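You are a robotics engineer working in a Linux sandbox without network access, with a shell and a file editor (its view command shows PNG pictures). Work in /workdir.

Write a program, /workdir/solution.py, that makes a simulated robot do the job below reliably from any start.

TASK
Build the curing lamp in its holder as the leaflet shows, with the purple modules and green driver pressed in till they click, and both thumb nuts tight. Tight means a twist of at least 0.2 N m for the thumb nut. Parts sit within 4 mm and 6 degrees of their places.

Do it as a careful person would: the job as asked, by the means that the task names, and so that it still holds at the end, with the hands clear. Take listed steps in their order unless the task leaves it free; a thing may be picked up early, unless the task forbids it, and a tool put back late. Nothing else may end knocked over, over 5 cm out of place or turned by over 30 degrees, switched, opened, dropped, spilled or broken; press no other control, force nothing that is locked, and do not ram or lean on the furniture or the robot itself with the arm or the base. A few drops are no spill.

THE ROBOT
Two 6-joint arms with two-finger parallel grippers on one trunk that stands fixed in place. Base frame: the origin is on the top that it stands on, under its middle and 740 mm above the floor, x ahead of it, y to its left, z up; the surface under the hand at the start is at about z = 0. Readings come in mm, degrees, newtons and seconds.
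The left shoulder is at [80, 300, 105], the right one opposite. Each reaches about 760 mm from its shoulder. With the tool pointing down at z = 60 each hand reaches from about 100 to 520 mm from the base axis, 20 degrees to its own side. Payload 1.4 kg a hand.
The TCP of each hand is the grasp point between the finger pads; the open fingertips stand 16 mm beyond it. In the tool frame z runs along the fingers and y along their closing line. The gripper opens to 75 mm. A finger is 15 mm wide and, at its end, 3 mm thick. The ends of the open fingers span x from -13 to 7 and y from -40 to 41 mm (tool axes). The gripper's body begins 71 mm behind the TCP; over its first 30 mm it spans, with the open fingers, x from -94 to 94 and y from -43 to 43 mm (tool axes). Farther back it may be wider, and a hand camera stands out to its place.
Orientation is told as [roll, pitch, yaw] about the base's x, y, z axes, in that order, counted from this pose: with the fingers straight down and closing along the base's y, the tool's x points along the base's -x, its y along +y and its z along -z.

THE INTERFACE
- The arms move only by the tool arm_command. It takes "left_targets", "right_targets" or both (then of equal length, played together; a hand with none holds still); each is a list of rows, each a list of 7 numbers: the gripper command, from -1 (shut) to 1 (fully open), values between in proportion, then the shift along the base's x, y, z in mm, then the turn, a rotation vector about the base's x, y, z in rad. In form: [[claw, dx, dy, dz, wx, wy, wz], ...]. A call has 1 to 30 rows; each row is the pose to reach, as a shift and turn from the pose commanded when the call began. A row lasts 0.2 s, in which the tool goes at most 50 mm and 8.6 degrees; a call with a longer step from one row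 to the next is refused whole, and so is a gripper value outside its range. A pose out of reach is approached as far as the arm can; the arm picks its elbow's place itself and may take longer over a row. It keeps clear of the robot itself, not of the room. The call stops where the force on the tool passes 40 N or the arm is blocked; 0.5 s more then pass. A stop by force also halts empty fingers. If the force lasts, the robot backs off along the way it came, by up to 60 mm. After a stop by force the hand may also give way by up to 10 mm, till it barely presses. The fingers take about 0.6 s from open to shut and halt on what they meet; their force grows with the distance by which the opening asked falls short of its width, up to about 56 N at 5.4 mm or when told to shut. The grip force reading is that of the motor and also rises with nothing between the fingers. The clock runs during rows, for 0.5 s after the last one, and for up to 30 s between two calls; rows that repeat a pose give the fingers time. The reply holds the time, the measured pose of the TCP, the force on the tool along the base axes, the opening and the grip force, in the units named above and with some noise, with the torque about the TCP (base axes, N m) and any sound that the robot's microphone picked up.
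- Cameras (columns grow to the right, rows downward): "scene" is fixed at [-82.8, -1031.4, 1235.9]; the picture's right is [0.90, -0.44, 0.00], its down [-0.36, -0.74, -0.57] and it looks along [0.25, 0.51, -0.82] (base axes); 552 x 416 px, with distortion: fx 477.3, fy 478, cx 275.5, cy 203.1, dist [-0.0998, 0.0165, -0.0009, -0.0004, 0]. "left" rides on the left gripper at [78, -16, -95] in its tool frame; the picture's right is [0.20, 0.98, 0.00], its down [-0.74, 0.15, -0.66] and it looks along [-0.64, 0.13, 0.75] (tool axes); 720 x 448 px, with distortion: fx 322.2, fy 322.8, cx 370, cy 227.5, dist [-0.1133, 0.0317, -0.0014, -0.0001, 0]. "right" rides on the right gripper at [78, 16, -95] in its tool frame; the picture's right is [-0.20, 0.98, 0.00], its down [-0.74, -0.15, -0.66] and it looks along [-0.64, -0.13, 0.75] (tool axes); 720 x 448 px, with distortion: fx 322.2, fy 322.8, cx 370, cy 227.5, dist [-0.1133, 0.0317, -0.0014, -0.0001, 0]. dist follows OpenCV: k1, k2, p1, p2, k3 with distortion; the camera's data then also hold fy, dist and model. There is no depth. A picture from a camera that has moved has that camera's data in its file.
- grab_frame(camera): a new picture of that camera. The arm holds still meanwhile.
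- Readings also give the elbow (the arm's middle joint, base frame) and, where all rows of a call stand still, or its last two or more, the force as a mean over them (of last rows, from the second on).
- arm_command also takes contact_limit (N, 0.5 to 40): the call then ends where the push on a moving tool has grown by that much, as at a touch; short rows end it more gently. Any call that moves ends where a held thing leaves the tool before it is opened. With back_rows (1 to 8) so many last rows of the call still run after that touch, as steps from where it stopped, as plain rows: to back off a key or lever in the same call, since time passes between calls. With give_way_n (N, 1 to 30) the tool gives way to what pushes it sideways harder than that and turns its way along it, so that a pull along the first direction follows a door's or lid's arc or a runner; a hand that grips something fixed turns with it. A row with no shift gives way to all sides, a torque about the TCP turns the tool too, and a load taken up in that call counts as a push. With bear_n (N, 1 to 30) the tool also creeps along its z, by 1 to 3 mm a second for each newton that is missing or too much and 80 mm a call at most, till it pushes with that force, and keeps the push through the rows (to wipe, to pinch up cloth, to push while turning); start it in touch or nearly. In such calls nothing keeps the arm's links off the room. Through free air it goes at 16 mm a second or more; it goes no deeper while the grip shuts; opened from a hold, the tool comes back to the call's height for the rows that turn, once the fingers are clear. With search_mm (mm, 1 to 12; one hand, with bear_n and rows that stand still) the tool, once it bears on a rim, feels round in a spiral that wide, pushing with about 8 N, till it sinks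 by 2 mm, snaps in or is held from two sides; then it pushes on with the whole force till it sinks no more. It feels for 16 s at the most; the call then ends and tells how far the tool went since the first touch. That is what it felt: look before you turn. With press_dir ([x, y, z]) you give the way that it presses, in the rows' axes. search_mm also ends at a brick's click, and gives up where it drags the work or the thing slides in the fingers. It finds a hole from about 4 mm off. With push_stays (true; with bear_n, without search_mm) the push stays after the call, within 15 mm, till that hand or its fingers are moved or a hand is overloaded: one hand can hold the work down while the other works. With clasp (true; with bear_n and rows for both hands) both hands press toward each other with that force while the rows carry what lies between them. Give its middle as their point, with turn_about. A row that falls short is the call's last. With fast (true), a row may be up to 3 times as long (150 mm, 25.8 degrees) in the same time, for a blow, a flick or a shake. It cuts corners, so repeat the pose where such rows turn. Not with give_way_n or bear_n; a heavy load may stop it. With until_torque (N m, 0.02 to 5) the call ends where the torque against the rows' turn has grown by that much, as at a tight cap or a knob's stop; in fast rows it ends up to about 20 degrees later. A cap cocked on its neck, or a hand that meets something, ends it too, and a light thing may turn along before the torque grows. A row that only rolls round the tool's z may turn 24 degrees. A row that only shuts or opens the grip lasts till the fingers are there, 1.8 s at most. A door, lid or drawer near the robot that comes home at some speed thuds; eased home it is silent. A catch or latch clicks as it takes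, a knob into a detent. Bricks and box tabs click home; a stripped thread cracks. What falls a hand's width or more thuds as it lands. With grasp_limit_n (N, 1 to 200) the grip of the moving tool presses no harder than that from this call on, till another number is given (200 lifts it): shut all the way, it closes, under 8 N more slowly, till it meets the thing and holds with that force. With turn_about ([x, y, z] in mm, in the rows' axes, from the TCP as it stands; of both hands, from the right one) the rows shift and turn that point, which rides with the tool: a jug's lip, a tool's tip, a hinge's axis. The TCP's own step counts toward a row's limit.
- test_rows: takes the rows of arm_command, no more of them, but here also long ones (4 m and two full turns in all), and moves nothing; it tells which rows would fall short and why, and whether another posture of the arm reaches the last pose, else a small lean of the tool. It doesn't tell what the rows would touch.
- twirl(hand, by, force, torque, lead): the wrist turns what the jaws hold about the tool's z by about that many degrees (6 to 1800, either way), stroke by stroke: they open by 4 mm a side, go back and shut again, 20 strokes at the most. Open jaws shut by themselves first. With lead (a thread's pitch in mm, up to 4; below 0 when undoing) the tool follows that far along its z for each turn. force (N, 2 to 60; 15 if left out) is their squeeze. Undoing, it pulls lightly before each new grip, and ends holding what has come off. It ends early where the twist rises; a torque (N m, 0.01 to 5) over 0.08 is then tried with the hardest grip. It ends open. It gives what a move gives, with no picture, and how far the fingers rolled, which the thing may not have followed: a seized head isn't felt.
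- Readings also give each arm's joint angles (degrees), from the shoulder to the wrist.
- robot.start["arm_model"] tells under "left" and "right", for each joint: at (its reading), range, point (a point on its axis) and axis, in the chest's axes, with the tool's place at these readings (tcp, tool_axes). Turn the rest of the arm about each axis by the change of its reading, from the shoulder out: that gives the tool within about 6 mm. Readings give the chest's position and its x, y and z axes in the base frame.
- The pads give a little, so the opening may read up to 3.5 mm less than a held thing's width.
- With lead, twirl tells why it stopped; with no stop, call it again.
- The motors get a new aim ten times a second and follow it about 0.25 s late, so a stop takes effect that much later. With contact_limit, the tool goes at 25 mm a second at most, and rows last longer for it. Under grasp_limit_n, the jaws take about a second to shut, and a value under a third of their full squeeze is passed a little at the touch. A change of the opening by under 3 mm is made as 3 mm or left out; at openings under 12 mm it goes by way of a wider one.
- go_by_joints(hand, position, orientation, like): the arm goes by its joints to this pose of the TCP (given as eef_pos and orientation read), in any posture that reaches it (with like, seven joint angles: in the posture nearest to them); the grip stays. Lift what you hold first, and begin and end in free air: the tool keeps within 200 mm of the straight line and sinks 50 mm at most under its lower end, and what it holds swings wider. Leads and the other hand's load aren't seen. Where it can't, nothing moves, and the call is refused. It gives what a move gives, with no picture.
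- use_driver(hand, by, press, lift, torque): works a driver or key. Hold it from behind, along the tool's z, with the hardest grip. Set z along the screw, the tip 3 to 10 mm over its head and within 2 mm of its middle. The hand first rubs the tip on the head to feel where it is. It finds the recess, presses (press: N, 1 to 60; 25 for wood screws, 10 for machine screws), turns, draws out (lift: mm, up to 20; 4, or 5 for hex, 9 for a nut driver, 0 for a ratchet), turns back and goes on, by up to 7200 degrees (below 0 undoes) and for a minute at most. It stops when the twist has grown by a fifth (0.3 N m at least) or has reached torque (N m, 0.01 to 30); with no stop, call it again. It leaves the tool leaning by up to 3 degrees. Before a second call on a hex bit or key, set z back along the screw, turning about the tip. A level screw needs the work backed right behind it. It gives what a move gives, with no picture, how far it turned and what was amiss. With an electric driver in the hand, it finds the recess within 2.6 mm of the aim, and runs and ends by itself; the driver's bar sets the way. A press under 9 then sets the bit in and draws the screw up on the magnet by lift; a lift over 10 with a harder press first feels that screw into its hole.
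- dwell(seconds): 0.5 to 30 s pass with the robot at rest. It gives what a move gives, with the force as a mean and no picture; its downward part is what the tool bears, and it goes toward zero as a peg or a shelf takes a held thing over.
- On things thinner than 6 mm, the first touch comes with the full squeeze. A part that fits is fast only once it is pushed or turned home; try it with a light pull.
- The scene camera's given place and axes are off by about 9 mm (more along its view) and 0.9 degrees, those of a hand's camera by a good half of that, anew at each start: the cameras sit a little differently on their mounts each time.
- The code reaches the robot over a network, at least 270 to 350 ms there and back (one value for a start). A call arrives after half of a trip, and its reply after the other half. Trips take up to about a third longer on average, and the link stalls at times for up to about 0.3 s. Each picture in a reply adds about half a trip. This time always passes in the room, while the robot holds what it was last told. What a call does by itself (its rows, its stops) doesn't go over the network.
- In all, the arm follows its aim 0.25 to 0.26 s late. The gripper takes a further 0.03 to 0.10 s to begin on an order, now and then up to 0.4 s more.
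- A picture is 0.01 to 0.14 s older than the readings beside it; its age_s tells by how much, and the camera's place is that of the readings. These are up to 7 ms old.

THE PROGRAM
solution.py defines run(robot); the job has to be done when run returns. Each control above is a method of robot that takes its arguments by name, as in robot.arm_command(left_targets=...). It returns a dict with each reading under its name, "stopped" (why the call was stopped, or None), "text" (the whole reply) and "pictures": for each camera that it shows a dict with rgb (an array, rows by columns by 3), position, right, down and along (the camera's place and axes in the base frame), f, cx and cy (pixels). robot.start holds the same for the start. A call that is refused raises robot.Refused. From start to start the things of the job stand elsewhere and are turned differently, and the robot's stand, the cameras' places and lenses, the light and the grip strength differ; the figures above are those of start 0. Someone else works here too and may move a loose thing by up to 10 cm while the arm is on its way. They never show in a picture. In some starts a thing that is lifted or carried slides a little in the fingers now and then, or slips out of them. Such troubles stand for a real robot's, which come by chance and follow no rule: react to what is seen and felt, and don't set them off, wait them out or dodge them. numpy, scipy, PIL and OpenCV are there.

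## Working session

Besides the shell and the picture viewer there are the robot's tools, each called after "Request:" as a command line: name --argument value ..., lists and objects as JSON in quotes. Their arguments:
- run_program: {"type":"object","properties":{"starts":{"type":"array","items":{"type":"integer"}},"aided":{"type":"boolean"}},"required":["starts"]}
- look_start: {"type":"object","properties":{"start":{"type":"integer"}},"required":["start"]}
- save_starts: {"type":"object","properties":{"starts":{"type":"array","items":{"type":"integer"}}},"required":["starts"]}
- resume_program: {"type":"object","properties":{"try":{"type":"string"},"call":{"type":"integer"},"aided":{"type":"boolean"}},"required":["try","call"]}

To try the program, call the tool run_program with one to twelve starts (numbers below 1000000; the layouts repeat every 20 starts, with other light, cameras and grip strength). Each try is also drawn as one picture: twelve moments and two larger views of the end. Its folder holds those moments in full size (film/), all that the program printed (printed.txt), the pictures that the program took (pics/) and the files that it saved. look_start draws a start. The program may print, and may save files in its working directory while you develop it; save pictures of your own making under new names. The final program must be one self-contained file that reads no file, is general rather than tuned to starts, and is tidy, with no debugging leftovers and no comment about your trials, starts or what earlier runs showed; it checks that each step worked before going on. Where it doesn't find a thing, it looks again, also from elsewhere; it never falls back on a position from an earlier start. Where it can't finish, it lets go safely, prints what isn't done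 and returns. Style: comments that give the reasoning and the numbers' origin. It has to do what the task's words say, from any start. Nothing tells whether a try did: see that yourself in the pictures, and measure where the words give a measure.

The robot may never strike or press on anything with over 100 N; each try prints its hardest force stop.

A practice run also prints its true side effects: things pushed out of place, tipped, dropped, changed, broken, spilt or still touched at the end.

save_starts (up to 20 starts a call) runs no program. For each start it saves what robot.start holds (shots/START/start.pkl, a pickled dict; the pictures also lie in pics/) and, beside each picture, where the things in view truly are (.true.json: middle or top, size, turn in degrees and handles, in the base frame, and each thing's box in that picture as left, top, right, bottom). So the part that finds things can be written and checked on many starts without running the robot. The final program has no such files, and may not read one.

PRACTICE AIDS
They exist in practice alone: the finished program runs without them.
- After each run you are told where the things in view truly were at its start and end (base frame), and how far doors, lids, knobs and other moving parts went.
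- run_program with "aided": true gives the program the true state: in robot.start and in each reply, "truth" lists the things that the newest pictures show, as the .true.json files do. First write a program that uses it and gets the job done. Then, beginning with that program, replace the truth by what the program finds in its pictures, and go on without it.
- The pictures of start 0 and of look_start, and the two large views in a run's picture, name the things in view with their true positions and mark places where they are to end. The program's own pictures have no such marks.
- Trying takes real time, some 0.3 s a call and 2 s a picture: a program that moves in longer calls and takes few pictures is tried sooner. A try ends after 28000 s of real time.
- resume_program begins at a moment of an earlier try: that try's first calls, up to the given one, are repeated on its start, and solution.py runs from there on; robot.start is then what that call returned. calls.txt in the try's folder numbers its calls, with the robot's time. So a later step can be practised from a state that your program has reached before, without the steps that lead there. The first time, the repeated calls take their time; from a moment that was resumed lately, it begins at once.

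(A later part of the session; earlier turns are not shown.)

```bash
cd /workdir && sed -n '1,/^== thumb/p' runs/048_start308/say.txt | cut -c1-150
```

```text
SURVEY rod lens call 266 t 0 cpu 1
== rod lens right lean 0 cost 11.7 [ 232.  -660.2    9.9] merit -0.32 known 4 call 268 t 727.5 cpu 4
refit 20 0.9 145 0.86 [ 0.9  0.   2.3 -1.4  0.  -0.5] 12.1
refit 6 0.96 131 0.92 [ 0.9 -3.9  1.9  0.  -0.   0.3] 14.0
refit 3 0.78 127 0.29 [-0.8 13.1  0.1  0.1 -0.   0.1] 14.1
at grasp [-1.  -0.2 -0.6 -0.1 -0.1  0.1]
grip 18.9 55.4
in hand 0.92 80 [ 0.  -0.   0.5  0.   1.1  0.3] tip 5.6
lamp 0.75 112 [-0.1 -1.1  0.  -0.1 -0.   0.1]
aligned [ 87.9 -63.   37.5]
UNSETTLED [-0.9 -3.8  4.3] 1.5
in hand 0.87 76 [ 5.7 -0.  -0.3  0.   6.   0.8] tip 5.6
lamp 0.87 71 [ 0.4  0.1 -0.   0.   0.  -0. ]
aligned [ -1.  -12.   27.2]
in hand 0.53 46 [-0.1  0.2  0.3  0.1  0.3  0. ] tip 5.4
lamp 0.93 64 [-0.5  0.   0.1 -0.  -0.   0.1]
aligned [-0.7  7.3 21.7]
in hand 0.87 75 [ 4.9 -0.  -1.   0.1  9.3  0.9] tip 5.2
lamp 0.84 75 [-0.1 -0.1 -0.1 -0.  -0.  -0. ]
aligned [-0.3 -8.4 23.7]
UNSETTLED [-0.7  0.8  0.3] 0.5
hook in 1 [ 0.5 -3.1 18.7]
hook at wall [ 1.6  2.4 18.7] [-1.4 -1.4 -1.8]
hook level [ 2.   7.2 14.5] [2.3 0.6 0.3]
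sink 8.5 [0.5 2.9 7.5] [1.7 1.6 0.9]
sink -1 [-0.2  2.4 -1.1] [ 0.8 -0.7  2.5]
centre -2.39 [-0.4  0.8  1.1]
centre -3.16 [-0.2  0.7  2.1]
centre -3.88 [-0.2  0.6  2.2]
centre -4.51 [0.  0.9 3. ]
lamp 0.81 77 [-0.4 -0.4  0.  -0.  -0.   0.4]
seated 0.88 104 [ 0.8 -1.6  0.  -0.4  0.   0.3] ('TRUE', [310.0, -277.0, 92.0], -178.0, 90, 82.0)
== hood right lean 0 cost 9.8 [ 293.1 -625.2    5.3] merit 0.37 known 3 call 317 t 844.9 cpu 12
refit 20 0.89 317 0.73 [ 0.7 -0.2  0.4 -0.2 -0.  -0. ] 5.8
refit 6 0.88 226 0.78 [-2.1 -0.3  0.1 -0.4  0.6  0.3] 5.9
refit 3 0.87 230 0.76 [ 1.7  0.4 -0.2 -0.2  0.5 -0.3] 5.6
at grasp [-0.5  1.2  0.1 -0.1 -0.1  0.1]
grip 49.5 54.8
in hand 0.87 197 [ 0.7 -0.  -1.1  0.   0.1 -0.3] tip 6.9
lamp 0.83 166 [ 0.7 -1.   2.   0.   0.1  0.2]
aligned [ 86.4 -62.7  33.9]
in hand 0.88 197 [ 0.8 -0.  -1.1  0.   0.1 -0.3] tip 6.9
lamp 0.81 116 [-0.9 -0.   0.1  0.  -0.   0. ]
aligned [ 0.1 -0.3 22.7]
sink 16.7 [-2.3 -0.8 13.1] [ 2.5  0.1 -0.2]
sink 7.1 [-0.3  0.3  5.9] [ 1.6 -0.1  1.4]
sink -1 [-0.1  0.4 -2. ] [ 1.4 -0.6  4.1]
lamp 0.96 126 [-0.5  0.2  1.2  0.  -0.   0. ]
seated 0.87 214 [ 0.2 -1.1 -0.4 -1.4  0.1 -0.5] ('TRUE', [309.0, -276.0, 96.0], 90.0, 1, 83.0)
== thumb nut right lean 0 cost 8.1 [ 171.9 -694.8    5.7] merit 0.16 known 2 call 341 t 898.4 cpu 17
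```

```bash
cd /workdir; ls; wc -l src/*; cat mk.py; grep -n "def confirm" -A70 src/i_job.py
```

```text
__pycache__
a1.py
ba1.pkl
ba_base.py
base.txt
bun.py
cal1.py
cal2.pkl
cal2.py
cal2_cams.pkl
cal3.py
cal4.py
chk.py
crop.py
det.pkl
dev.py
e.py
ed.py
edge0.py
final_a.py
final_b.py
finds.pkl
finds2.pkl
fing.pkl
fing.py
fing2.py
gold.pkl
kcal0.py
kin0.py
lag.pkl
lag1.py
layouts.json
lensres0.pkl
lensres1.pkl
lensviews.pkl
mk.py
mk.sh
mkx.sh
mont.py
ov.sh
pf.py
pics
pv.py
runs
shapes_dev.py
shots
show.py
solution.py
src
src_v1
src_v2
st.sh
start0
t1.py
t10.py
t11.py
t12.py
t13.py
t14.py
t15.py
t16.py
t17.py
t18.py
t19.py
t2.py
t20.py
t21.py
t22.py
t23.py
t24.py
t25.py
t3.py
t30.py
t31.npz
t31.py
t32.py
t33.py
t4.py
t40.py
t41.py
t42.py
t43.py
t5.py
t50.py
t51.py
t52.py
t53.py
t54.py
t55.py
t56.py
t57.py
t58.py
t59.py
t6.py
t60.py
t61.py
t62.py
t63.py
t7.py
t8.py
t9.py
t_link.py
v
vis0.py
   100 src/a_geom.py
   179 src/b_shape.py
   154 src/c_parts.py
   147 src/d_picture.py
    25 src/e1.py
    47 src/e2.py
    86 src/e_arm.py
   250 src/e_arm2.py
    32 src/explib.py
   179 src/f_view.py
   135 src/g_plan.py
   177 src/h_find.py
   579 src/i_job.py
    31 src/kin0.py
    38 src/x1.py
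     6 src/x10.py
    10 src/x11.py
     5 src/x12.py
    14 src/x2.py
    96 src/x3.py
    17 src/x4.py
    17 src/x5.py
    15 src/x6.py
    32 src/x7.py
    36 src/x8.py
    13 src/x9.py
    54 src/xlib.py
  2474 total
#!/usr/bin/env python
"""mk.py [final | resume-file]"""
import sys,re,py_compile
arg=sys.argv[1] if len(sys.argv)>1 else ''
R=lambda n:open(f'/workdir/src/{n}.py').read().strip('\n')+'\n\n\n'
head=''.join(map(R,'a_geom b_shape c_parts d_picture e_arm e_arm2 f_view g_plan h_find'.split()));job=R('i_job')
if arg=='final':
    s=''.join(l.replace('#FINAL ','') for l in (head+job).splitlines(True) if not l.rstrip().endswith('#DBG'))
else:
    if arg=="-": arg=""
    if arg: job=job.replace('    job = Job(robot)\n','    job = None\n')
    s=head+f'RESUME={arg!r}\n'+R('xlib')+job+(R(sys.argv[2]) if len(sys.argv)>2 else '')
open('/workdir/solution.py','w').write(s.rstrip('\n')+'\n');py_compile.compile('/workdir/solution.py',doraise=True)
322:    def confirm(self, way, span, twist=0, around=True):
323-        """Looks whether the part is still there and, with around, whether the fingers still have room."""
324-        view, part, upset = look(way.arm), way.part, way.part.kind is self.upset
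325-        mark('hover' if twist else 'middle' if around else 'near')  #DBG
326-        fit = fit_standing(view, part.kind, part.pose, [self.lamp], span, twist, upset)
327-        say('refit', span, round(fit.share, 2), fit.count, round(evidence(fit, view.picture, 2), 2), step_of(inverse(part.pose) @ view.camera() @ fit.pose), (view.camera() @ fit.pose)[2, 3].round(1))  #DBG
328-        self.forget(part)
329-        # A long part's sides fit anywhere along it, so its ends count too; close up, little of them is in view.
330-        if fit.share < 0.48 or evidence(fit, view.picture, 2 if around else 6) < 0.28:
331-            say('NOT THERE', true_near(part.pose, part.kind))  #DBG
332-            raise Miss
333-        part.pose = view.camera() @ fit.pose if upset else level(view.camera() @ fit.pose)
334-        self.loose.append(Part(part.kind, part.pose, 1.0))
335-        if around:
336-            self.notice(view)
337-            if effort(way.arm, part.pose @ way.grasp.pose, way.grasp.opening, 15, self.obstacles(part)) == np.inf:
338-                say('REPLAN')  #DBG
339-                raise Miss
340-
341-    def pick(self, way):
342-        """Takes the part. It may be moved at any time, so the hand looks three times on its way down."""
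343-        arm, part, grasp = way.arm, way.part, way.grasp
344-        part.pose = way.origin
345-
346-        def tool(height):
347-            return part.pose @ frame(height * Z) @ grasp.pose
348-
349-        over = part.kind.size[2] - part.kind.tip + 8
350-        arm.opening = grasp.opening
351-        # Higher than the tallest part, and drawn back to have both ends in view.
352-        self.travel(arm, tool(max(over + 27, 62)) @ frame(X * part.kind.size[1] / 4))
353-        self.confirm(way, 20, 6)
354-        arm.go(tool(over + 10))
355-        arm.settle(tool(over), 2.5)
356-        self.confirm(way, 6)
357-        arm.settle(tool(over), 2.0)
358-        if arm.descend(tool, over, 4):
359-            self.confirm(way, 3, around=False)
360-            arm.settle(tool(0), 1.2)
361-        say('at grasp', step_of(inverse(tool(0)) @ arm.pose()))  #DBG
362-        if arm.pose()[2, 3] > tool(3.5)[2, 3]:  # a finger has landed on something; the next grasp keeps off there
363-            say('SNAG', true_near(part.pose, part.kind, self, arm))  #DBG
364-            tips = apply(arm.pose(), [(0, side * (grasp.opening / 2 + 1.5), 16) for side in (-1, 1)])
365-            self.snags += [Thing(SNAG, frame(tip)) for tip in tips]
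366-            raise Miss
367-        self.forget(part)
368-        arm.grip(0, grasp_limit_n=part.kind.squeeze)
369-        say('grip', arm['grip_width'], arm['grip_force'])  #DBG
370-        if arm.astray or abs(arm['grip_width'] - grasp.width + 1) > 3:  # the pads give by about 1 mm
371-            say('BAD GRIP', true_near(part.pose, part.kind, self, arm))  #DBG
372-            raise Miss
373-        part.grip = part.taken = inverse(arm.pose()) @ part.pose
374-        part.grip[1, 3] = 0  # the fingers have centred it
375-        way.origin, arm.load, arm.width = part.pose, part, arm['grip_width']
376-
377-    def sight(self, fitting, span):
378-        """Sees how the part sits in the hand and where the lamp is. In one picture, the arm's errors drop out."""
379-        if not fitting.arm.holds():
380-            raise Miss
381-        self.track_lamp(look_at_load(fitting.arm), span)
382-        mark('over' if span > 3 else 'close')  #DBG
383-        say('aligned', fitting.offset())  #DBG
384-
385-    def align(self, fitting):
386-        """Brings the held part just over its guide."""
387-        arm, kind = fitting.arm, fitting.kind
388-        pose = fitting.tool(kind.guide + 20)  # from here the seat shows in front of a small part
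389-        if kind.long:
390-            # It would hide the lamp but for one stud, so the hand first stands aside, clear of the arm's own foot.
391-            asides = [shifted(pose, pose[:3, :3] @ at(back, across * np.sign(arm.seat[1, 3]), 0) * [1, 1, 0])
392-                      for back, across in ((60, -90), (60, -60), (0, 100))]
```

```bash
cd /workdir; cat src/i_job.py
```

```text
# ---------------------------------------------------------------------------
# Bringing a held part home
# ---------------------------------------------------------------------------


class Trouble(Exception):
    """The job can't go on."""


class Miss(Exception):
    """An attempt went wrong, and another may work."""


class Fitting:
    """A held part on its way to a seat. Heights count from the seat; x and y are the anchor's."""

    LIGHT = -2.5 * Z  # N; a push that just overcomes the friction of the joints
    REST = 2.6        # a module waits on its catch at 2 mm, and on the rim of its socket at 3.5

    def __init__(self, arm, anchor, seat=np.eye(4)):
        self.arm, self.anchor, self.seat, self.kind = arm, anchor, seat, arm.load.kind

    def tool(self, height, x=0.0, y=0.0, turned=np.eye(3)):
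        part = frame(self.seat[:3, 3] + (x, y, height), turned @ self.seat[:3, :3])
        return self.anchor.pose @ part @ inverse(self.arm.load.grip)

    def offset(self):
        return (inverse(self.anchor.pose) @ self.arm.pose() @ self.arm.load.grip - self.seat)[:3, 3]

    def height(self):
        return self.offset()[2]

    def sink(self, height):
        """Eases the part down and then leans on it. Pushed in free air it would drift aside."""
        poses = [self.tool(h) for h in np.r_[np.linspace(self.height(), height, 6)[1:], height, height]]
        self.arm.creep(poses, np.outer([0, 0, 0, 0, 0.5, 1, 1], self.LIGHT))
        say('sink', round(height, 1), self.offset(), self.arm['contact_force'])  #DBG

    def search(self, radius=9):
        """Rubs the part round in a spiral on what holds it up. It trails the command by several mm.

        A long part has to meet two holes or slots, so it is also turned to and fro.
        """
        height = self.height() - 1
        radii = np.r_[np.linspace(2, radius, 5 * radius), radius * np.linspace(0.75, 0, 4), 0]
        wiggle = self.kind.long * np.minimum(radii / 3, 3) * np.sin(1.3 * np.arange(len(radii)))
        self.arm.creep([self.tool(height, r * np.cos(0.8 * i), r * np.sin(0.8 * i), turn(Z * yaw * DEG))
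                        for i, (r, yaw) in enumerate(zip(radii, wiggle))], self.LIGHT)
        say('SEARCH', radius, self.offset())  #DBG

    def lower(self):
        """Brings the part down in stages, with ever wider searches where it is held up. Returns whether it is down."""
        radius, ledge = 0, np.inf
        while self.arm.holds() and not self.arm.astray:
            aim = self.height() - max(6, self.kind.guide / 6)
            aim = aim if aim > self.REST else -1
            self.sink(aim)
            *aside, height = self.offset()
            if height < self.REST and aim < 0:
                return True
            if height < self.kind.guide - 8:  # it is well in its guide, so the hand needn't pull against that
                self.seat = shifted(self.seat, [*(aside - np.clip(aside, -1.5, 1.5)), 0])
            if height > aim + 2.5:
                if self.kind.long and height < min(12, ledge - 6):
                    look_at_load(self.arm)  # it may be down already, having slid in the fingers on the way
                    if self.height() < self.REST:
                        return True
                radius, ledge = (9, height) if height < ledge - 6 else (radius + 3, ledge)
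                if radius > 15:
                    break
                self.search(radius)
        return False

    def hook(self):
        """The lens has about a millimetre of room at each end. So one end goes in first and slides up to its wall."""
        def tool(end, depth, y, tilt):
            rise = self.kind.size[1] / 2 * np.sin(tilt * DEG)
            return self.tool(self.kind.guide - depth + rise, 0, end * y, turn(-X * end * tilt * DEG))

        end = max((-1, 1), key=lambda end: self.arm.linkage.room(self.arm.solve(tool(end, 0, 0, 5))))
        self.arm.settle(tool(end, -3, -3.5, 5), 0.8)
        self.arm.creep([tool(end, depth, -3.5, 5) for depth in (-1, 1, 3, 5, 6, 6)])
        say('hook in', end, self.offset())  #DBG
        self.arm.creep([tool(end, 6, y, 5) for y in (-2, -0.5, 1, 2.5, 3.5, 3.5)])
        say('hook at wall', self.offset(), self.arm['contact_force'])  #DBG
        self.arm.creep([tool(end, 6, 3.5, tilt) for tilt in np.linspace(5, 0, 8)], 1.0 * end * self.anchor.pose[:3, 1])
        say('hook level', self.offset(), self.arm['contact_force'])  #DBG

    def centre(self):
        """Draws the lens back from the wall that it was set against. An end that lies on top of a wall drops in."""
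        eased, y = shifted(self.arm.pose(self.arm.aim), 1.5 * Z), 0.0
        for _ in range(4):
            if abs(self.offset()[1]) > 0.5:
                y = np.clip(y - self.offset()[1], -10, 10)
                self.arm.creep([shifted(eased, y * self.anchor.pose[:3, 1])] * 3)
                say('centre', y, self.offset())  #DBG

    def click(self):
        """Presses till the catch snaps, which takes about 15 N."""
        snaps, posture, push = self.arm.link.snaps, self.arm.joints, 3
        for goal in (12, 16, 19, 22, 26):
            pushes = np.r_[np.linspace(push, goal, 2 + (goal - push) // 3)[1:], goal]
            self.arm.send([posture] * len(pushes), np.outer(pushes, -Z))
            push = goal
            say('press', goal, self.arm.link.snaps > snaps, self.offset(), step_of(inverse(self.arm.pose(posture)) @ self.arm.pose())[3:], self.arm['contact_force'])  #DBG
            if self.arm.link.snaps > snaps or self.arm.astray:
                break
        if not self.arm.astray:
            self.arm.send([posture] * 5, np.outer(np.linspace(push, 2, 6)[1:], -Z))

    def fast(self):
        """Whether the part stays down in a light pull. A loose one comes up over half the way, in spite of friction."""
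        height, posture = self.height(), self.arm.joints
        self.arm.send([posture] * 4, np.outer([1, 3, 5, 5], Z))
        rise = self.height() - height
        say('pull', rise, self.arm.spring(5), self.arm['contact_force'])  #DBG
        self.arm.send([posture] * 2)
        return self.arm.holds() and rise < max(2, self.arm.spring(5) / 3)

    def caught(self):
        """Whether something holds the part from the sides. A free one follows 6 of the 10 mm, a held one 2."""
        height, ends = self.height() - 4, []
        for y in (5, -5, 0):
            self.arm.go(self.tool(height, 0, y), 0.3)
            ends.append(self.offset()[1])
        say('caught', ends[0] - ends[1], self.offset())  #DBG
        return ends[0] - ends[1] < 3.5

    def sweep(self, height, angles):
        """Postures that turn the part by these angles in turn, as far as the joints have room."""
        postures = (self.arm.solve(self.tool(height, turned=turn(Z * angle * DEG))) for angle in angles)
        return list(takewhile(lambda joints: self.arm.linkage.room(joints) > 2, postures))

    def start_thread(self):
        """Sets a nut onto the chamfer of its stud, and turns it on under a light push."""
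        self.sink(-2)
        if not self.caught():
            self.search()
            if not self.caught():
                return False
        # Far out the wrist can turn only a little, so there it begins with a turn back.
        height = self.height() - 1
        on = self.sweep(height, range(0, -200, -5))
        back = self.sweep(height, range(0, 120 - 5 * len(on), 5))
        for path in (back, back[::-1] + on):
            if path:
                self.arm.follow(path, pace=2, forces=self.LIGHT, fast=True)
        say('started', 5 * len(on), 5 * len(back), self.offset(), self.arm['moment'])  #DBG
        return self.fast()

    def insert(self):
        """Takes the part from just over its guide to its seat. Returns whether it is home."""
        if self.kind is NUT:
            return self.start_thread()
        if self.kind is LENS:
            self.hook()
        snaps, down = self.arm.link.snaps, self.lower()
        if self.kind is LENS and down:
            self.centre()
        if self.kind not in (MODULE, DRIVER):
            return down
        if not self.arm.holds() or self.arm.astray:
            return False
        self.click()
        return self.arm.link.snaps > snaps or self.fast()


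# ---------------------------------------------------------------------------
# The job
# ---------------------------------------------------------------------------


class Job:
    # Where a hand looks from when it seeks something. The radius, height and lean of each ring
    # show the table from about 155, 80 and 285 mm off the arm's foot outward.
    RINGS = ((180, 190, 10), (120, 165, 3), (300, 180, 15))
    AZIMUTHS = (0, 35, 70, -35, -70)

    def __init__(self, robot):
        self.link = Link(robot)
        self.calibration = Calibration(self.link.arms)
        self.steps = list(STEPS)  # those that are still to do
        self.arms = []            # those that are calibrated
        self.lamp = None          # the base with all that is mounted on it
        self.loose = []           # sightings of parts, the best first
        self.snags = []           # places where a finger has landed
        self.upset = None         # the kind of a part that has fallen, or doesn't show as it should
        self.twists = []          # to which the nuts were tightened, N m

    def travel(self, arm, pose):
        for other in self.link.arms:
            if other is not arm:
                other.park()
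        if arm.load is None:
            return arm.travel(pose, HIGH)
        # Any part that is still to come may stand anywhere, since someone may have moved it.
        level = TRAY_FLOOR + max([28] + [kind.size[2] for kind, _, _ in self.steps[1:]])
        return arm.travel(pose, Relief(level, apply(self.lamp.pose, self.lamp.shape.points)))

    def look_from(self, arm, *vantage):
        arm.opening = 4  # shut fingers hide least
        self.travel(arm, arm.vantage(*vantage))
        return look(arm)

    # ----- Getting to know the robot and the table -----

    def calibrate(self, arm):
        """Finds the lamp with this arm's camera and views it from all round. Returns the views."""
        calibration, views = self.calibration, []
        vantages = [(azimuth, *ring) for ring in self.RINGS for azimuth in self.AZIMUTHS]
        if calibration.lamp is not None:
            vantages = [arm.overlook(calibration.lamp[:3, 3], aside) for aside in (0, 15, -15)]
        for vantage in vantages:
            views.append(self.look_from(arm, *vantage))
            fit = find_lamp(views[-1])
            say('first', arm.side, fit and (round(fit.share, 2), fit.count))  #DBG
            if fit and fit.share > 0.7:
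                calibration.add_lamp(views[-1], fit)
                break
        else:
            return []
        # Near and far and to both sides, so that every joint's error shows.
        for aside, radius, lean in ((-45, 200, 10), (-30, 440, 20), (30, 440, 20), (45, 200, 10)):
            lamp = calibration.lamp
            azimuth = np.clip(bearing(lamp[:3, 3] - arm.linkage.foot) + aside, -70, 70)
            radius = min(radius, 320 / np.cos(azimuth * DEG))  # the hand stays short of the leaflet
            view = self.look_from(arm, azimuth, radius, 165, lean, lamp[:3, 3])
            views.append(view)
            fit = find_lamp(view)
            if not fit or fit.share < 0.7:  # a ring may be hidden, but by now the lamp's place is roughly known
                expected = inverse(view.camera()) @ lamp
                fit = Fit(view.picture, LAMP, expected, (9, 9, 9, 2, 2, 2), view.hand_covers(), 14)
            say('cal', round(fit.share, 2), fit.count, step_of(inverse(calibration.lamp) @ view.camera() @ fit.pose))  #DBG
            if fit.share > 0.7 and fit.count > 80:
                calibration.add_lamp(view, fit)
        self.arms.append(arm)
        return views

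    def prepare(self):
        """Calibrates the arms, and enters the parts that showed meanwhile."""
        right, left = self.link.arms
        for arm in (right, left):
            view = View(arm, self.link.robot.start['pictures'][arm.side])
            self.calibration.add_fingers(view, find_fingers(view))
        views = []
        for arm in (right, left, right):  # an arm that didn't find the lamp may learn of it from the other
            if arm not in self.arms:
                views += self.calibrate(arm)
        if not self.arms:
            raise Trouble('the lamp base was not found')
        self.lamp = Thing(Assembly((BASE, np.eye(4))), self.calibration.lamp)
        for view in views:
            self.notice(view)

    def known(self, kind, least=Part.DOUBTFUL):
        """The best sightings of a kind, as many as there are parts left."""
        parts = [part for part in self.loose if part.kind is kind and part.merit > least]
        return parts[:sum(step[0] is kind for step in self.steps)]

    def notice(self, view):
        """Enters the parts that a view shows. One that is missing loses merit, but still counts as an obstacle."""
        sightings, self.loose = self.loose, []
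        for part in sightings:
            part.merit -= 0.4 * view.shows(part)
        for kind in dict.fromkeys(step[0] for step in self.steps):
            sightings += find_parts(view, kind, self.lamp, kind is self.upset)
        for part in sorted(sightings, key=lambda part: -part.merit):
            if not any(part.overlaps(other) for other in self.loose):
                self.loose.append(part)

    def forget(self, part):
        self.loose = [other for other in self.loose if not other.overlaps(part)]

    def obstacles(self, part):
        return [self.lamp] + self.snags + [other for other in self.loose if not other.overlaps(part)]

    def survey(self, kind, spacing):
        """Looks over the table till a part of this kind turns up. Failing that, it takes the part to be upset."""
        say('SURVEY', kind.name, stamp())  #DBG
        views = []
        for radius, height, lean in self.RINGS:
            for arm in sorted(self.arms, key=lambda arm: arm.parked):
                for azimuth in sorted(self.AZIMUTHS):
                    views.append(self.look_from(arm, spacing * azimuth, radius, height, lean))
                    self.notice(views[-1])
                    if self.known(kind):
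                        return
        self.upset = kind
        for view in views:
            self.notice(view)

    def seek(self, kind):
        """The sightings to go by. A doubtful one serves only if the part has fallen, or a survey gave no better."""
        for spacing in (1, 0.75):  # a second survey looks from between the places of the first
            if not self.known(kind, -np.inf if kind is self.upset else Part.DOUBTFUL):
                self.survey(kind, spacing)
        parts = self.known(kind) or self.known(kind, -np.inf)[:1]
        if not parts:
            raise Trouble(f'no {kind.name} was found')
        return parts[:1] if parts[0].pose[2, 3] > DECK - 10 else parts  # one on the lamp is in the way of the others

    def track_lamp(self, view, span, things=()):
        """The base has a millimetre of play in its holder, and the calibration errs by up to four."""
        fit = fit_lamp(view, self.lamp, things, span)
        say('lamp', round(fit.share, 2), fit.count, step_of(inverse(self.lamp.pose) @ view.camera() @ fit.pose))  #DBG
        if fit.share > 0.5 and fit.count > 30:
            self.lamp.pose = view.camera() @ fit.pose

    # ----- Moving a part -----

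    def plan(self, kind, goal):
        """The easiest way to bring one of the parts of a kind to a goal."""
        for _ in range(2):
            ways = [best_transfer(self.arms, part, goal, self.obstacles(part)) for part in self.seek(kind)]
            way = min(ways, key=lambda way: way.cost)
            if way.cost < np.inf:
                return way
            say('NO WAY', kind.name, [(p.kind.name, p.pose[:3, 3]) for p in self.loose])  #DBG
            self.loose, self.snags = [], []  # what seems to be in the way may have been moved, or misread
        raise Trouble(f'the {kind.name} is out of reach')

    def confirm(self, way, span, twist=0, around=True):
        """Looks whether the part is still there and, with around, whether the fingers still have room."""
        view, part, upset = look(way.arm), way.part, way.part.kind is self.upset
        mark('hover' if twist else 'middle' if around else 'near')  #DBG
        fit = fit_standing(view, part.kind, part.pose, [self.lamp], span, twist, upset)
        say('refit', span, round(fit.share, 2), fit.count, round(evidence(fit, view.picture, 2), 2), step_of(inverse(part.pose) @ view.camera() @ fit.pose), (view.camera() @ fit.pose)[2, 3].round(1))  #DBG
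        self.forget(part)
        # A long part's sides fit anywhere along it, so its ends count too; close up, little of them is in view.
        if fit.share < 0.48 or evidence(fit, view.picture, 2 if around else 6) < 0.28:
            say('NOT THERE', true_near(part.pose, part.kind))  #DBG
            raise Miss
        part.pose = view.camera() @ fit.pose if upset else level(view.camera() @ fit.pose)
        self.loose.append(Part(part.kind, part.pose, 1.0))
        if around:
            self.notice(view)
            if effort(way.arm, part.pose @ way.grasp.pose, way.grasp.opening, 15, self.obstacles(part)) == np.inf:
                say('REPLAN')  #DBG
                raise Miss

    def pick(self, way):
        """Takes the part. It may be moved at any time, so the hand looks three times on its way down."""
        arm, part, grasp = way.arm, way.part, way.grasp
        part.pose = way.origin

        def tool(height):
            return part.pose @ frame(height * Z) @ grasp.pose

        over = part.kind.size[2] - part.kind.tip + 8
        arm.opening = grasp.opening
        # Higher than the tallest part, and drawn back to have both ends in view.
        self.travel(arm, tool(max(over + 27, 62)) @ frame(X * part.kind.size[1] / 4))
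        self.confirm(way, 20, 6)
        arm.go(tool(over + 10))
        arm.settle(tool(over), 2.5)
        self.confirm(way, 6)
        arm.settle(tool(over), 2.0)
        if arm.descend(tool, over, 4):
            self.confirm(way, 3, around=False)
            arm.settle(tool(0), 1.2)
        say('at grasp', step_of(inverse(tool(0)) @ arm.pose()))  #DBG
        if arm.pose()[2, 3] > tool(3.5)[2, 3]:  # a finger has landed on something; the next grasp keeps off there
            say('SNAG', true_near(part.pose, part.kind, self, arm))  #DBG
            tips = apply(arm.pose(), [(0, side * (grasp.opening / 2 + 1.5), 16) for side in (-1, 1)])
            self.snags += [Thing(SNAG, frame(tip)) for tip in tips]
            raise Miss
        self.forget(part)
        arm.grip(0, grasp_limit_n=part.kind.squeeze)
        say('grip', arm['grip_width'], arm['grip_force'])  #DBG
        if arm.astray or abs(arm['grip_width'] - grasp.width + 1) > 3:  # the pads give by about 1 mm
            say('BAD GRIP', true_near(part.pose, part.kind, self, arm))  #DBG
            raise Miss
        part.grip = part.taken = inverse(arm.pose()) @ part.pose
        part.grip[1, 3] = 0  # the fingers have centred it
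        way.origin, arm.load, arm.width = part.pose, part, arm['grip_width']

    def sight(self, fitting, span):
        """Sees how the part sits in the hand and where the lamp is. In one picture, the arm's errors drop out."""
        if not fitting.arm.holds():
            raise Miss
        self.track_lamp(look_at_load(fitting.arm), span)
        mark('over' if span > 3 else 'close')  #DBG
        say('aligned', fitting.offset())  #DBG

    def align(self, fitting):
        """Brings the held part just over its guide."""
        arm, kind = fitting.arm, fitting.kind
        pose = fitting.tool(kind.guide + 20)  # from here the seat shows in front of a small part
        if kind.long:
            # It would hide the lamp but for one stud, so the hand first stands aside, clear of the arm's own foot.
            asides = [shifted(pose, pose[:3, :3] @ at(back, across * np.sign(arm.seat[1, 3]), 0) * [1, 1, 0])
                      for back, across in ((60, -90), (60, -60), (0, 100))]
            pose = next((aside for aside in asides if arm.radius(aside) > 135), pose)
        self.travel(arm, pose)
        self.sight(fitting, 7)
        if kind.long:
            self.travel(arm, fitting.tool(kind.guide + 14))
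        for _ in range(3):
            arm.settle(fitting.tool(kind.guide + 3), 1.5)
            self.sight(fitting, 1.5 if kind.long else 3)
            if np.linalg.norm(fitting.offset()[:2]) < 4:  # after a larger correction, look again
                break
        inject(self)  #DBG
        arm.settle(fitting.tool(kind.guide + 3), 0.5)

    def release(self, way):
        arm, part = way.arm, way.part
        arm.send([arm.joints])  # ends the push, or the hand would drop as the fingers open
        part.pose, arm.load = arm.pose() @ part.grip, None
        arm.grip(way.grasp.width + 10)
        arm.go(shifted(arm.pose(), (part.kind.size[2] + 20) * Z))

    def deliver(self, way):
        """Takes the held part to its seat and lets go of it."""
        seat = inverse(self.lamp.pose) @ way.goal
        for _ in range(3):
            fitting = Fitting(way.arm, self.lamp, seat)
            self.align(fitting)
            if fitting.insert():
                return self.release(way)
            # Fingertips that reach within 5 mm of a module's foot land on the socket's rim. That takes a new grasp.
            deep = way.part.kind is MODULE and apply(inverse(way.part.grip), 16 * Z)[2] < 5
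            if deep or not way.arm.holds():
                break
            say('AGAIN', stamp())  #DBG
        raise Miss

    def seated(self, way, seat):
        """Looks whether the part lies on its seat, and returns just where."""
        view, part = look(way.arm), way.part
        mark('after')  #DBG
        self.track_lamp(view, 4, [part])
        expected = inverse(view.camera()) @ self.lamp.pose @ seat
        spread = (2, 2, 0.5, 1, 1, 0.01 if part.kind.round else 1)
        fit = Fit(view.picture, part.shape, expected, spread, view.covers([self.lamp]), 6)
        miss = step_of(inverse(expected) @ fit.pose)
        say('seated', round(fit.share, 2), fit.count, miss, true_near(self.lamp.pose @ seat, part.kind))  #DBG
        if fit.share < 0.45 or np.linalg.norm(miss[:3]) > 4:  # the task allows 4 mm
            say('NOT SEATED')  #DBG
            self.loose.insert(0, Part(part.kind, level(part.pose), 2.0))
            raise Miss
        # A long part has a millimetre of play; what goes beyond that is an error of the view.
        return seat @ upright(np.clip(miss[:3], -1, 1) * [1, 1, 0], miss[5]) if part.kind.long else seat

    def start_over(self, way):
        """Frees the hand after a miss, and looks where the part is now."""
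        arm, part, places = way.arm, way.part, [way.origin[:3, 3]]
        if arm.holds():
            say('PUT BACK')  #DBG
            fitting = Fitting(arm, Thing(None, way.origin))
            self.travel(arm, fitting.tool(20))
            arm.settle(fitting.tool(9), 1.2)
            for height in (3, -1):
                fitting.sink(height)
            self.release(way)
            self.loose.insert(0, Part(part.kind, level(part.pose), 0.5))
        else:
            if arm.load:  # it has slipped out, and the arm stopped there
                say('LOST', arm['grip_width'], arm.pose()[:3, 3], true_near(arm.pose(), part.kind, self, arm))  #DBG
                self.upset = part.kind
                places.append(arm.pose()[:3, 3])
                if np.linalg.norm((arm.pose() @ part.grip - way.goal)[:2, 3]) < 20:  # it may have dropped onto its seat
                    self.loose.insert(0, Part(part.kind, way.goal, 2.0))
            arm.load = None
            arm.grip(way.grasp.opening)
            arm.go(shifted(arm.pose(), part.kind.size[2] * Z))
        for place in places:
            self.notice(self.look_from(arm, *arm.overlook(place)))

    def mount(self, kind, seat):
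        """Brings a part of this kind home, and returns its pose on the lamp."""
        for _ in range(8):
            way = self.plan(kind, self.lamp.pose @ seat)
            say('==', kind.name, way.arm.side, 'lean', way.grasp.lean, 'cost', round(way.cost, 1), way.part.pose[:3, 3], 'merit', round(way.part.merit, 2), 'known', len(self.loose), stamp())  #DBG
            try:
                self.pick(way)
                self.deliver(way)
                return seat if kind is NUT else self.seated(way, seat)  # a nut has stood a pull already
            except Miss:
                self.start_over(way)
        raise Trouble(f'the {kind.name} could not be mounted')

    # ----- The nuts -----

    def stroke(self, arm, pose, grasp):
        """The postures of the widest clockwise turn that the arm can give a nut."""
        tools = [pose @ upright(0 * Z, yaw) @ grasp.pose for yaw in range(0, 360, 5)]
        postures = [arm.solve(tool) for tool in tools if effort(arm, tool, 36, 8, []) < np.inf]
        postures.sort(key=lambda joints: joints[5])
        gaps = np.flatnonzero(np.diff([joints[5] for joints in postures]) > 8) + 1
        return max(np.split(np.array(postures), gaps), key=len)

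    def tighten(self, seat):
        """Runs a nut down in strokes of the wrist, and pulls it tight."""
        end = shifted(seat, -6 * Z)  # where it ends; the pads are long enough for all the way
        grasps = [Grasp(NUT, 0, lean) for lean in (0, 6, 12, 18)]
        choices = [(self.stroke(arm, self.lamp.pose @ end, grasp), arm, grasp) for arm in self.arms for grasp in grasps]
        path, arm, grasp = max(choices, key=lambda choice: len(choice[0]) - 1.5 * choice[2].lean)
        say('stroke', arm.side, grasp.lean, 5 * len(path), stamp())  #DBG
        if len(path) < 12:
            raise Trouble('a thumb nut is out of reach')
        arm.opening = 38
        self.travel(arm, shifted(arm.pose(path[len(path) // 2]), 25 * Z))
        self.track_lamp(look(arm), 7, [Thing(NUT.shape, self.lamp.pose @ seat)])
        path = self.stroke(arm, self.lamp.pose @ end, grasp)
        arm.go(arm.pose(path[len(path) // 2]), 0.3)
        arm.follow(path[len(path) // 2::-1], pace=3, fast=True)
        idle, turned = [0.07], 0  # the twist that the wrist's own friction shows, N m
        while turned < 3000:      # 6 mm of a 1 mm thread take 2200 degrees
            arm.grip(0, grasp_limit_n=35)
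            if abs(arm['grip_width'] - 25) > 3:
                raise Trouble('a thumb nut came off its stud')
            whole = arm.follow(path, pace=3, fast=True, until_torque=0.15)
            twist, done = arm['moment'][2], path[:1 + np.searchsorted(path[:, 5], arm.joints[5])]
            say('turned', whole, 5 * len(done), twist, arm['contact_force'], arm['grip_width'])  #DBG
            turned += max(5 * len(done), 100)
            arm.grip(36)
            arm.follow(done[::-1], pace=3, fast=True)
            if whole and twist < np.median(idle) + 0.08:
                idle.append(twist)
                continue
            twist = self.pull_tight(arm, path, np.median(idle))
            if twist > 0.28:  # the task's 0.2 N m, and the 0.08 by which the friction varies
                self.twists.append(twist)
                arm.go(shifted(arm.pose(), 30 * Z))
                return
        raise Trouble('a thumb nut does not get tight')

    def pull_tight(self, arm, path, idle):
        """Turns on in small steps with the full grip till the nut is well tight. Returns the twist that it took."""
        arm.grip(0, grasp_limit_n=200)
        twist = 0.0
        for joints in path[1:11]:
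            arm.send([joints] * 2)
            twist = max(twist, arm['moment'][2] - idle)
            say('tight', round(twist, 2), arm['moment'][2], arm['contact_force'], arm.joints[5].round(1))  #DBG
            if twist > 0.35:
                break
        arm.grip(36)
        arm.follow(path[:1])
        return twist

    def build(self):
        if self.lamp is None:  #DBG
            self.prepare()  #DBG
        #FINAL self.prepare()
        while self.steps:
            save(self)  #DBG
            kind, y, z = self.steps[0]
            seat = self.mount(kind, frame((0, y, z)))
            if kind is NUT:
                self.tighten(seat)
                seat = shifted(seat, -5.5 * Z)
            # A reflector has play on its module, so its edges are no guide to the lamp.
            self.lamp.shape.members.append((kind.shape.blank() if kind is REFLECTOR else kind.shape, seat))
            self.steps, self.snags, self.upset = self.steps[1:], [], None

    def withdraw(self):
        """Takes the hands well clear. The one that worked last keeps the table in view."""
        for arm in self.link.arms:
            if arm['grip_force'] > 3:  # still shut on a nut
                arm.grip(min(arm['grip_width'] + 12, 75))
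            arm.park(toward=300 * X)
            if arm.parked:
                arm.grip(4)  # shut fingers hide least


def run(robot):
    robot = Spy(robot)  #DBG
    job = Job(robot)
    job = restore(job, robot)  #DBG
    try:
        job.build()
        print(f'Done: {job.link.snaps} clicks heard, nuts tightened to', *np.round(job.twists, 2), 'N m')
    except Trouble as trouble:
        print(f'Not done, as {trouble}:', ', '.join(step[0].name for step in job.steps))
    finally:  #DBG
        finish(job)  #DBG
    job.withdraw()
```

```bash
cd /workdir; diff <(./mk.py final; cat solution.py) final_b.py; cat src/h_find.py
```

```text
1271d1270
<     most = 12 if kind.round or kind is LENS else 4  # small patches and pale strips are common
1273c1272
<             for cell in peaks(np.max(scores, axis=0), 0.1, max(15, kind.size[1] / 4), most)]
---
>             for cell in peaks(np.max(scores, axis=0), 0.1, max(15, kind.size[1] / 4), 12 if kind.round else 4)]
1394,1396c1393
<         # The pale ends of the lens may not show on a grey tray. Its sides will do if they show for most of its length.
<         faint = kind is LENS and not far and fit.share > 0.8 and fit.count > 105
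<         if stands and (fits or faint) and fit.count > 30:
---
>         if stands and fits and fit.count > 30:
1398c1395
<             if (kind.round or kind is LENS) and (far or fit.share < 0.75):  # so plain an outline is easily mistaken
---
>             if kind.round and (far or fit.share < 0.75):  # a small circle is easily mistaken
1400,1401d1396
<             if faint:  # enough to go there, but any sighting with both ends is better
<                 merit = max(merit if fits else -np.inf, Part.DOUBTFUL + 0.05)
1490,1491c1485,1486
<         """Draws the lens back from the wall that it was set against. An end that lies on top of a wall drops in."""
<         eased, y = shifted(self.arm.pose(self.arm.aim), 1.5 * Z), 0.0
---
>         """Draws the lens back from the wall that it was set against."""
>         y = 0.0
1494,1495c1489,1490
<                 y = np.clip(y - self.offset()[1], -10, 10)
<                 self.arm.creep([shifted(eased, y * self.anchor.pose[:3, 1])] * 3)
---
>                 y -= self.offset()[1]
>                 self.arm.creep([self.tool(0.5, 0, y)] * 3)
1670c1665
<     def survey(self, kind, spacing):
---
>     def survey(self, kind):
1676c1671
<                     views.append(self.look_from(arm, spacing * azimuth, radius, height, lean))
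---
>                     views.append(self.look_from(arm, azimuth, radius, height, lean))
1686,1688c1681,1682
<         for spacing in (1, 0.75):  # a second survey looks from between the places of the first
<             if not self.known(kind, -np.inf if kind is self.upset else Part.DOUBTFUL):
<                 self.survey(kind, spacing)
---
>         if not self.known(kind, -np.inf if kind is self.upset else Part.DOUBTFUL):
>             self.survey(kind)
1717,1718c1711,1712
<         # A long part's sides fit anywhere along it, so its ends count too; close up, little of them is in view.
<         if fit.share < 0.48 or evidence(fit, view.picture, 2 if around else 6) < 0.28:
---
>         # A long part's sides fit anywhere along it, so its ends count too; close up, the fingers hide much of them.
>         if fit.share < 0.48 or evidence(fit, view.picture, 2) < (0.28 if around else 0.2):
# ---------------------------------------------------------------------------
# Finding the parts
# ---------------------------------------------------------------------------


def patch(kind, yaw):
    """For the map cells round a part: how far each is outside its outline, and on which side of its length."""
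    cells = int((np.linalg.norm(kind.size[:2]) / 2 + 8) / View.PITCH)
    line = View.PITCH * np.arange(-cells, cells + 1)
    offsets = np.stack(np.meshgrid(line, line), axis=-1) @ turn(Z * yaw * DEG)[:2, :2]
    if kind.round:
        return np.linalg.norm(offsets, axis=-1) - kind.size[0] / 2, offsets[..., 0] > 0
    return (np.abs(offsets) - kind.size[:2] / 2).max(axis=-1), offsets[..., 0] > 0


def unlikeness(view, kind):
    """A picture that is low where the colour is the part's."""
    tone = view.picture.tone
    if kind is not LENS:
        return tone @ kind.colour.astype(np.float32)
    # The lens is light and faintly blue. Dark things beside a strip mustn't make it count as light.
    light, blue = tone.mean(axis=2), tone[..., 2] - tone[..., 0]
    return np.minimum(2 * np.abs(blue - 0.15), 0.25) - np.maximum(light, np.median(light[view.clear > 0.5]) - 0.1)


def suggest(view, kind, lamp):
    """Poses at which the picture has a patch of the part's colour and outline."""
    foot = TRAY_FLOOR + (8 if kind is LENS else 0)  # the lens lies in its cradle
    top = foot + kind.size[2] * (1 if kind.round else 0.6)
    tone, seen, places = view.from_above(unlikeness(view, kind), top)
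    eye, back = view.camera()[:3, 3], inverse(lamp.pose)
    wanted = seen & (np.linalg.norm(places - eye, axis=-1) < SIGHT)
    wanted[wanted] = ~HOLDER.blocks(apply(back, eye), apply(back, places[wanted]))
    yaws, scores = range(0, 1 if kind.round else 180, 15), []
    for yaw in yaws:
        outside, side = patch(kind, yaw)
        depth = 2.5 if kind is REFLECTOR else 10  # only a reflector's rim is sure to be bright
        core, share = mean_over(tone, seen, (outside <= 0) & (outside > -depth))
        bands = [mean_over(tone, seen, (outside > 2) & (outside < 8) & half)[0] for half in (side, ~side)]
        around = np.minimum(*bands) if kind is LENS else np.mean(bands, axis=0)
        scores.append((around - core) * (share > 0.7) * wanted)
    best = np.argmax(scores, axis=0)
    most = 12 if kind.round or kind is LENS else 4  # small patches and pale strips are common
    return [upright(places[cell] * [1, 1, 0] + foot * Z, yaws[best[cell]])
            for cell in peaks(np.max(scores, axis=0), 0.1, max(15, kind.size[1] / 4), most)]


def refine(picture, kind, start, spread, covers, slack):
    """Fits a part's edges from a close start. slack: how far a long one may be off lengthwise."""
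    fit = Fit(picture, kind.shape, start, spread, covers, 6)
    if kind.long:  # the long edges have outvoted the ends so far
        along = lattice((0, slack, 0), (1, 0.4, 1)) @ fit.pose[:3, :3].T
        fit = Fit(picture, kind.shape, picture.slide(kind.shape, fit.pose, covers, along, 1.5)[1], spread, covers, 3)
    return fit


def brass(picture, pose):
    """Whether a nut's top has its colour: there red is near three times blue, and on grey things about equal."""
    top = apply(pose, [turn(Z * angle * DEG) @ at(8, 0, NUT.size[2]) for angle in range(0, 360, 15)])
    red, _, blue = sample(picture.tone, picture.pixels(top)[None])[0].T
    return np.median(red - blue) > np.log(1.7)


def fit_standing(view, kind, pose, things, span, twist=0, upset=False):
    """Fits a part that stands within span mm and twist degrees of a pose. An upset one may lean on something."""
    camera, covers = view.camera(), view.covers(things)
    given = pose = inverse(camera) @ pose
    pitch = 0 if kind.round else 500 / kind.size[1]  # degrees for 4 mm at its ends
    for span, fineness, twist in ((span, 2, twist), (2, 0.7, pitch / 2)):
        shifts = lattice((span, span, 0), (fineness,) * 3) @ camera[:3, :3]
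        yaws = lattice([twist], [pitch * fineness / 2])[:, 0] if pitch else [0]
        tries = [view.picture.slide(kind.shape, pose @ upright(0 * Z, yaw), covers, shifts, 1 + fineness)
                 for yaw in yaws]
        pose = max(tries, key=lambda tried: tried[0])[1]
    spread = (6, 6, 5, 1, 1, 0.01 if kind.round else 5)
    best = refine(view.picture, kind, pose, spread, covers, 14)
    if kind in (REFLECTOR, NUT):  # a highlight may have passed for the outline, so they get other starts too
        for start, scale in ((given, 1), (pose, 0.975), (given, 0.975)):
            if best.share < 0.8 and (scale == 1 or best.share > 0.4):
                fit = refine(view.picture, kind, frame(scale * start[:3, 3], start[:3, :3]), spread, covers, 14)
                best = fit if fit.share > best.share else best
    if kind is NUT and not brass(view.picture, best.pose):  # its few edges may be found on a screw or a tray's corner
        best.share = 0.0
    if upset and not kind.round:
        middle, shifts = best.pose @ frame(Z * kind.size[2] / 2), lattice((8, 8, 0), (2, 2, 2)) @ camera[:3, :3]
        leans = [(pitch, 0) for pitch in (0, 7, -7, 14, -14)] + [(0, roll) for roll in (12, -12) if kind is not LENS]
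        spread = (8, 8, 8, 5, 0.5 if kind is LENS else 5, 5)  # a rod's roll doesn't show
        for lean in leans:
            start = middle @ nudge([0, 0, 0, *lean, 0]) @ frame(-Z * kind.size[2] / 2)
            start = view.picture.slide(kind.shape, start, covers, shifts, 2.5)[1]
            start = Fit(view.picture, kind.shape, start, spread, covers, 9).pose
            fit = refine(view.picture, kind, start, spread, covers, 14)
            best = fit if fit.share > best.share + 0.02 else best
    return best


def evidence(fit, picture, credit=0):
    """The share of edges found, on that one of the part's four sides on which it is least.

    credit: so many samples count as found on each side, for a part that needn't be wholly in view.
    """
    if not fit.count:
        return 0.0
    along = unit(picture.pixels(apply(fit.pose, fit.place + Y)) - picture.pixels(apply(fit.pose, fit.place)))
    sides = np.round(np.arctan2(dot(fit.normal, along[:, ::-1] * [-1, 1]), dot(fit.normal, along)) / DEG / 90) % 4
    return min((fit.found[sides == side].sum() + credit) / ((sides == side).sum() + max(credit, 1))
               for side in range(4))


def fit_held(view, part):
    """Fits the part in the hand. Between flat pads it can slide along them and swing about their closing line."""
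    tool, covers = inverse(view.arm.mount()), view.hand_covers()[:1]
    shifts, tries = lattice((9, 0, 9), (1, 1, 1)) @ tool[:3, :3].T, []
    for swing in range(-12, 13, 4):
        swung = tool @ frame(8 * Z, turn(Y * swing * DEG)) @ frame(-8 * Z) @ part.taken
        contrast, pose = view.picture.slide(part.shape, swung, covers, shifts, 2)
        moved = np.linalg.norm(pose[:3, 3] - swung[:3, 3])
        tries.append((contrast - 0.01 * moved - 0.01 * abs(swing), pose))
    across = np.abs(part.taken[1, :3])
    spread = np.r_[2.5 - 2 * across, 0.7 + 2 * across] * [1, 1, 1, 1, 1, 0.01 if part.kind.round else 1]
    kept = Fit(view.picture, part.shape, tool @ part.taken, spread / 2.5, covers, 4)
    slid = refine(view.picture, part.kind, max(tries, key=lambda tried: tried[0])[1], spread, covers, 8)
    # The sides of a long part fit anywhere along it, so its ends get more say.
    merits = [(fit.share + evidence(fit, view.picture, 2)) / 2 if part.kind.long else fit.share for fit in (kept, slid)]
    return slid if merits[1] > merits[0] + 0.06 else kept


def look_at_load(arm):
    """Sees how the part sits in the hand by now. Returns the view."""
    view, part = look(arm), arm.load
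    fit = fit_held(view, part)
    say('in hand', round(fit.share, 2), fit.count, step_of(arm.mount() @ fit.pose @ inverse(part.taken)), 'tip', apply(inverse(arm.mount() @ fit.pose), 16 * Z)[2].round(1))  #DBG
    if fit.share > 0.45:
        part.grip = arm.mount() @ fit.pose
        view.held = [(part.shape, part.grip)]
    return view


def fit_lamp(view, lamp, things, span):
    """Fits the lamp within span mm of where it is thought to be."""
    camera, covers = view.camera(), view.covers(things)
    expected = inverse(camera) @ lamp.pose
    shifts = lattice((span, span, span / 2), (1, 1, 1.5)) @ camera[:3, :3]
    start = view.picture.slide(lamp.shape, expected, covers, shifts, 1.5)[1]
    spread = span * np.array([0.35, 0.35, 0.3, 0.04, 0.04, 0.09])  # the span is about three deviations
    return Fit(view.picture, lamp.shape, expected, spread, covers, 4, start)


def level(pose):
    return upright(pose[:3, 3], yaw_of(pose))


def find_parts(view, kind, lamp, upset):
    """The parts of a kind that stand on the trays or the table.

    One that is upset, as after a fall, may lie askew and close to other things, so less is asked of its sighting.
    """
    camera, parts, doubt = view.camera(), [], 0.1 * upset
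    span, twist = (6, 0) if kind.round else (10, 90) if kind is DRIVER else (24, 15)  # how far a patch may be off
    for pose in suggest(view, kind, lamp):
        fit = fit_standing(view, kind, pose, [lamp], span, twist, upset)
        found, sure = camera @ fit.pose, evidence(fit, view.picture)
        note('find', kind.name, fit.share, sure, fit.count, found, np.linalg.norm(fit.pose[:3, 3]))  #DBG
        far = found[0, 3] > 445  # there stands the leaflet, whose drawings look like the parts
        stands = (-8 < found[2, 3] < pose[2, 3] + (22 if upset else 12)
                  and HOLDER.distance(apply(inverse(lamp.pose) @ found, 0 * Z)) > (5 if upset else 14))
        fits = fit.share > (0.75 if kind is LENS else 0.6) - doubt and sure > (0.55 if far else 0.35 - doubt)
        # The pale ends of the lens may not show on a grey tray. Its sides will do if they show for most of its length.
        faint = kind is LENS and not far and fit.share > 0.8 and fit.count > 105
        if stands and (fits or faint) and fit.count > 30:
            merit = sure - np.linalg.norm(fit.pose[:3, 3]) / 400  # from 0.5 close by to -0.6 at the limit of sight
            if (kind.round or kind is LENS) and (far or fit.share < 0.75):  # so plain an outline is easily mistaken
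                merit -= 1.5
            if faint:  # enough to go there, but any sighting with both ends is better
                merit = max(merit if fits else -np.inf, Part.DOUBTFUL + 0.05)
            parts.append(Part(kind, found if upset else level(found), merit))
    return parts
```

```bash
cd /workdir; ls runs | tail -40; for f in $(ls -d runs/04[0-4]_* runs/047_* runs/03[5-9]_* 2>/dev/null); do awk -v f=$f '/== /{k=$0; sub(/.*== /,"",k); split(k,a," "); kind=a[1]} /refit 3 /{print f, kind, $0}' $f/printed.txt; done | grep -E "lens|hood|housing" | head -150
```

```text
043_start212
043_start213
043_start214
043_start215
043_start216
043_start217
043_start218
043_start219
043_start224
043_start225
044_start211
045_start300
045_start301
045_start302
045_start303
045_start304
045_start305
045_start306
045_start307
045_start308
045_start309
045_start313
045_start318
046_start310
046_start311
046_start312
046_start314
046_start315
046_start316
046_start317
046_start319
046_start4125
046_start52019
046_start7733
046_start91104
047_start219
047_start308
047_start52019
047_start7733
048_start308
```

```bash
cd /workdir; head -40 runs/047_start308/printed.txt; grep -n "name" src/c_parts.py | head
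```

```text
Done: 4 clicks heard, nuts tightened to 0.39 0.38 N m
left 0 call 491 t 1244.4 cpu 301
```

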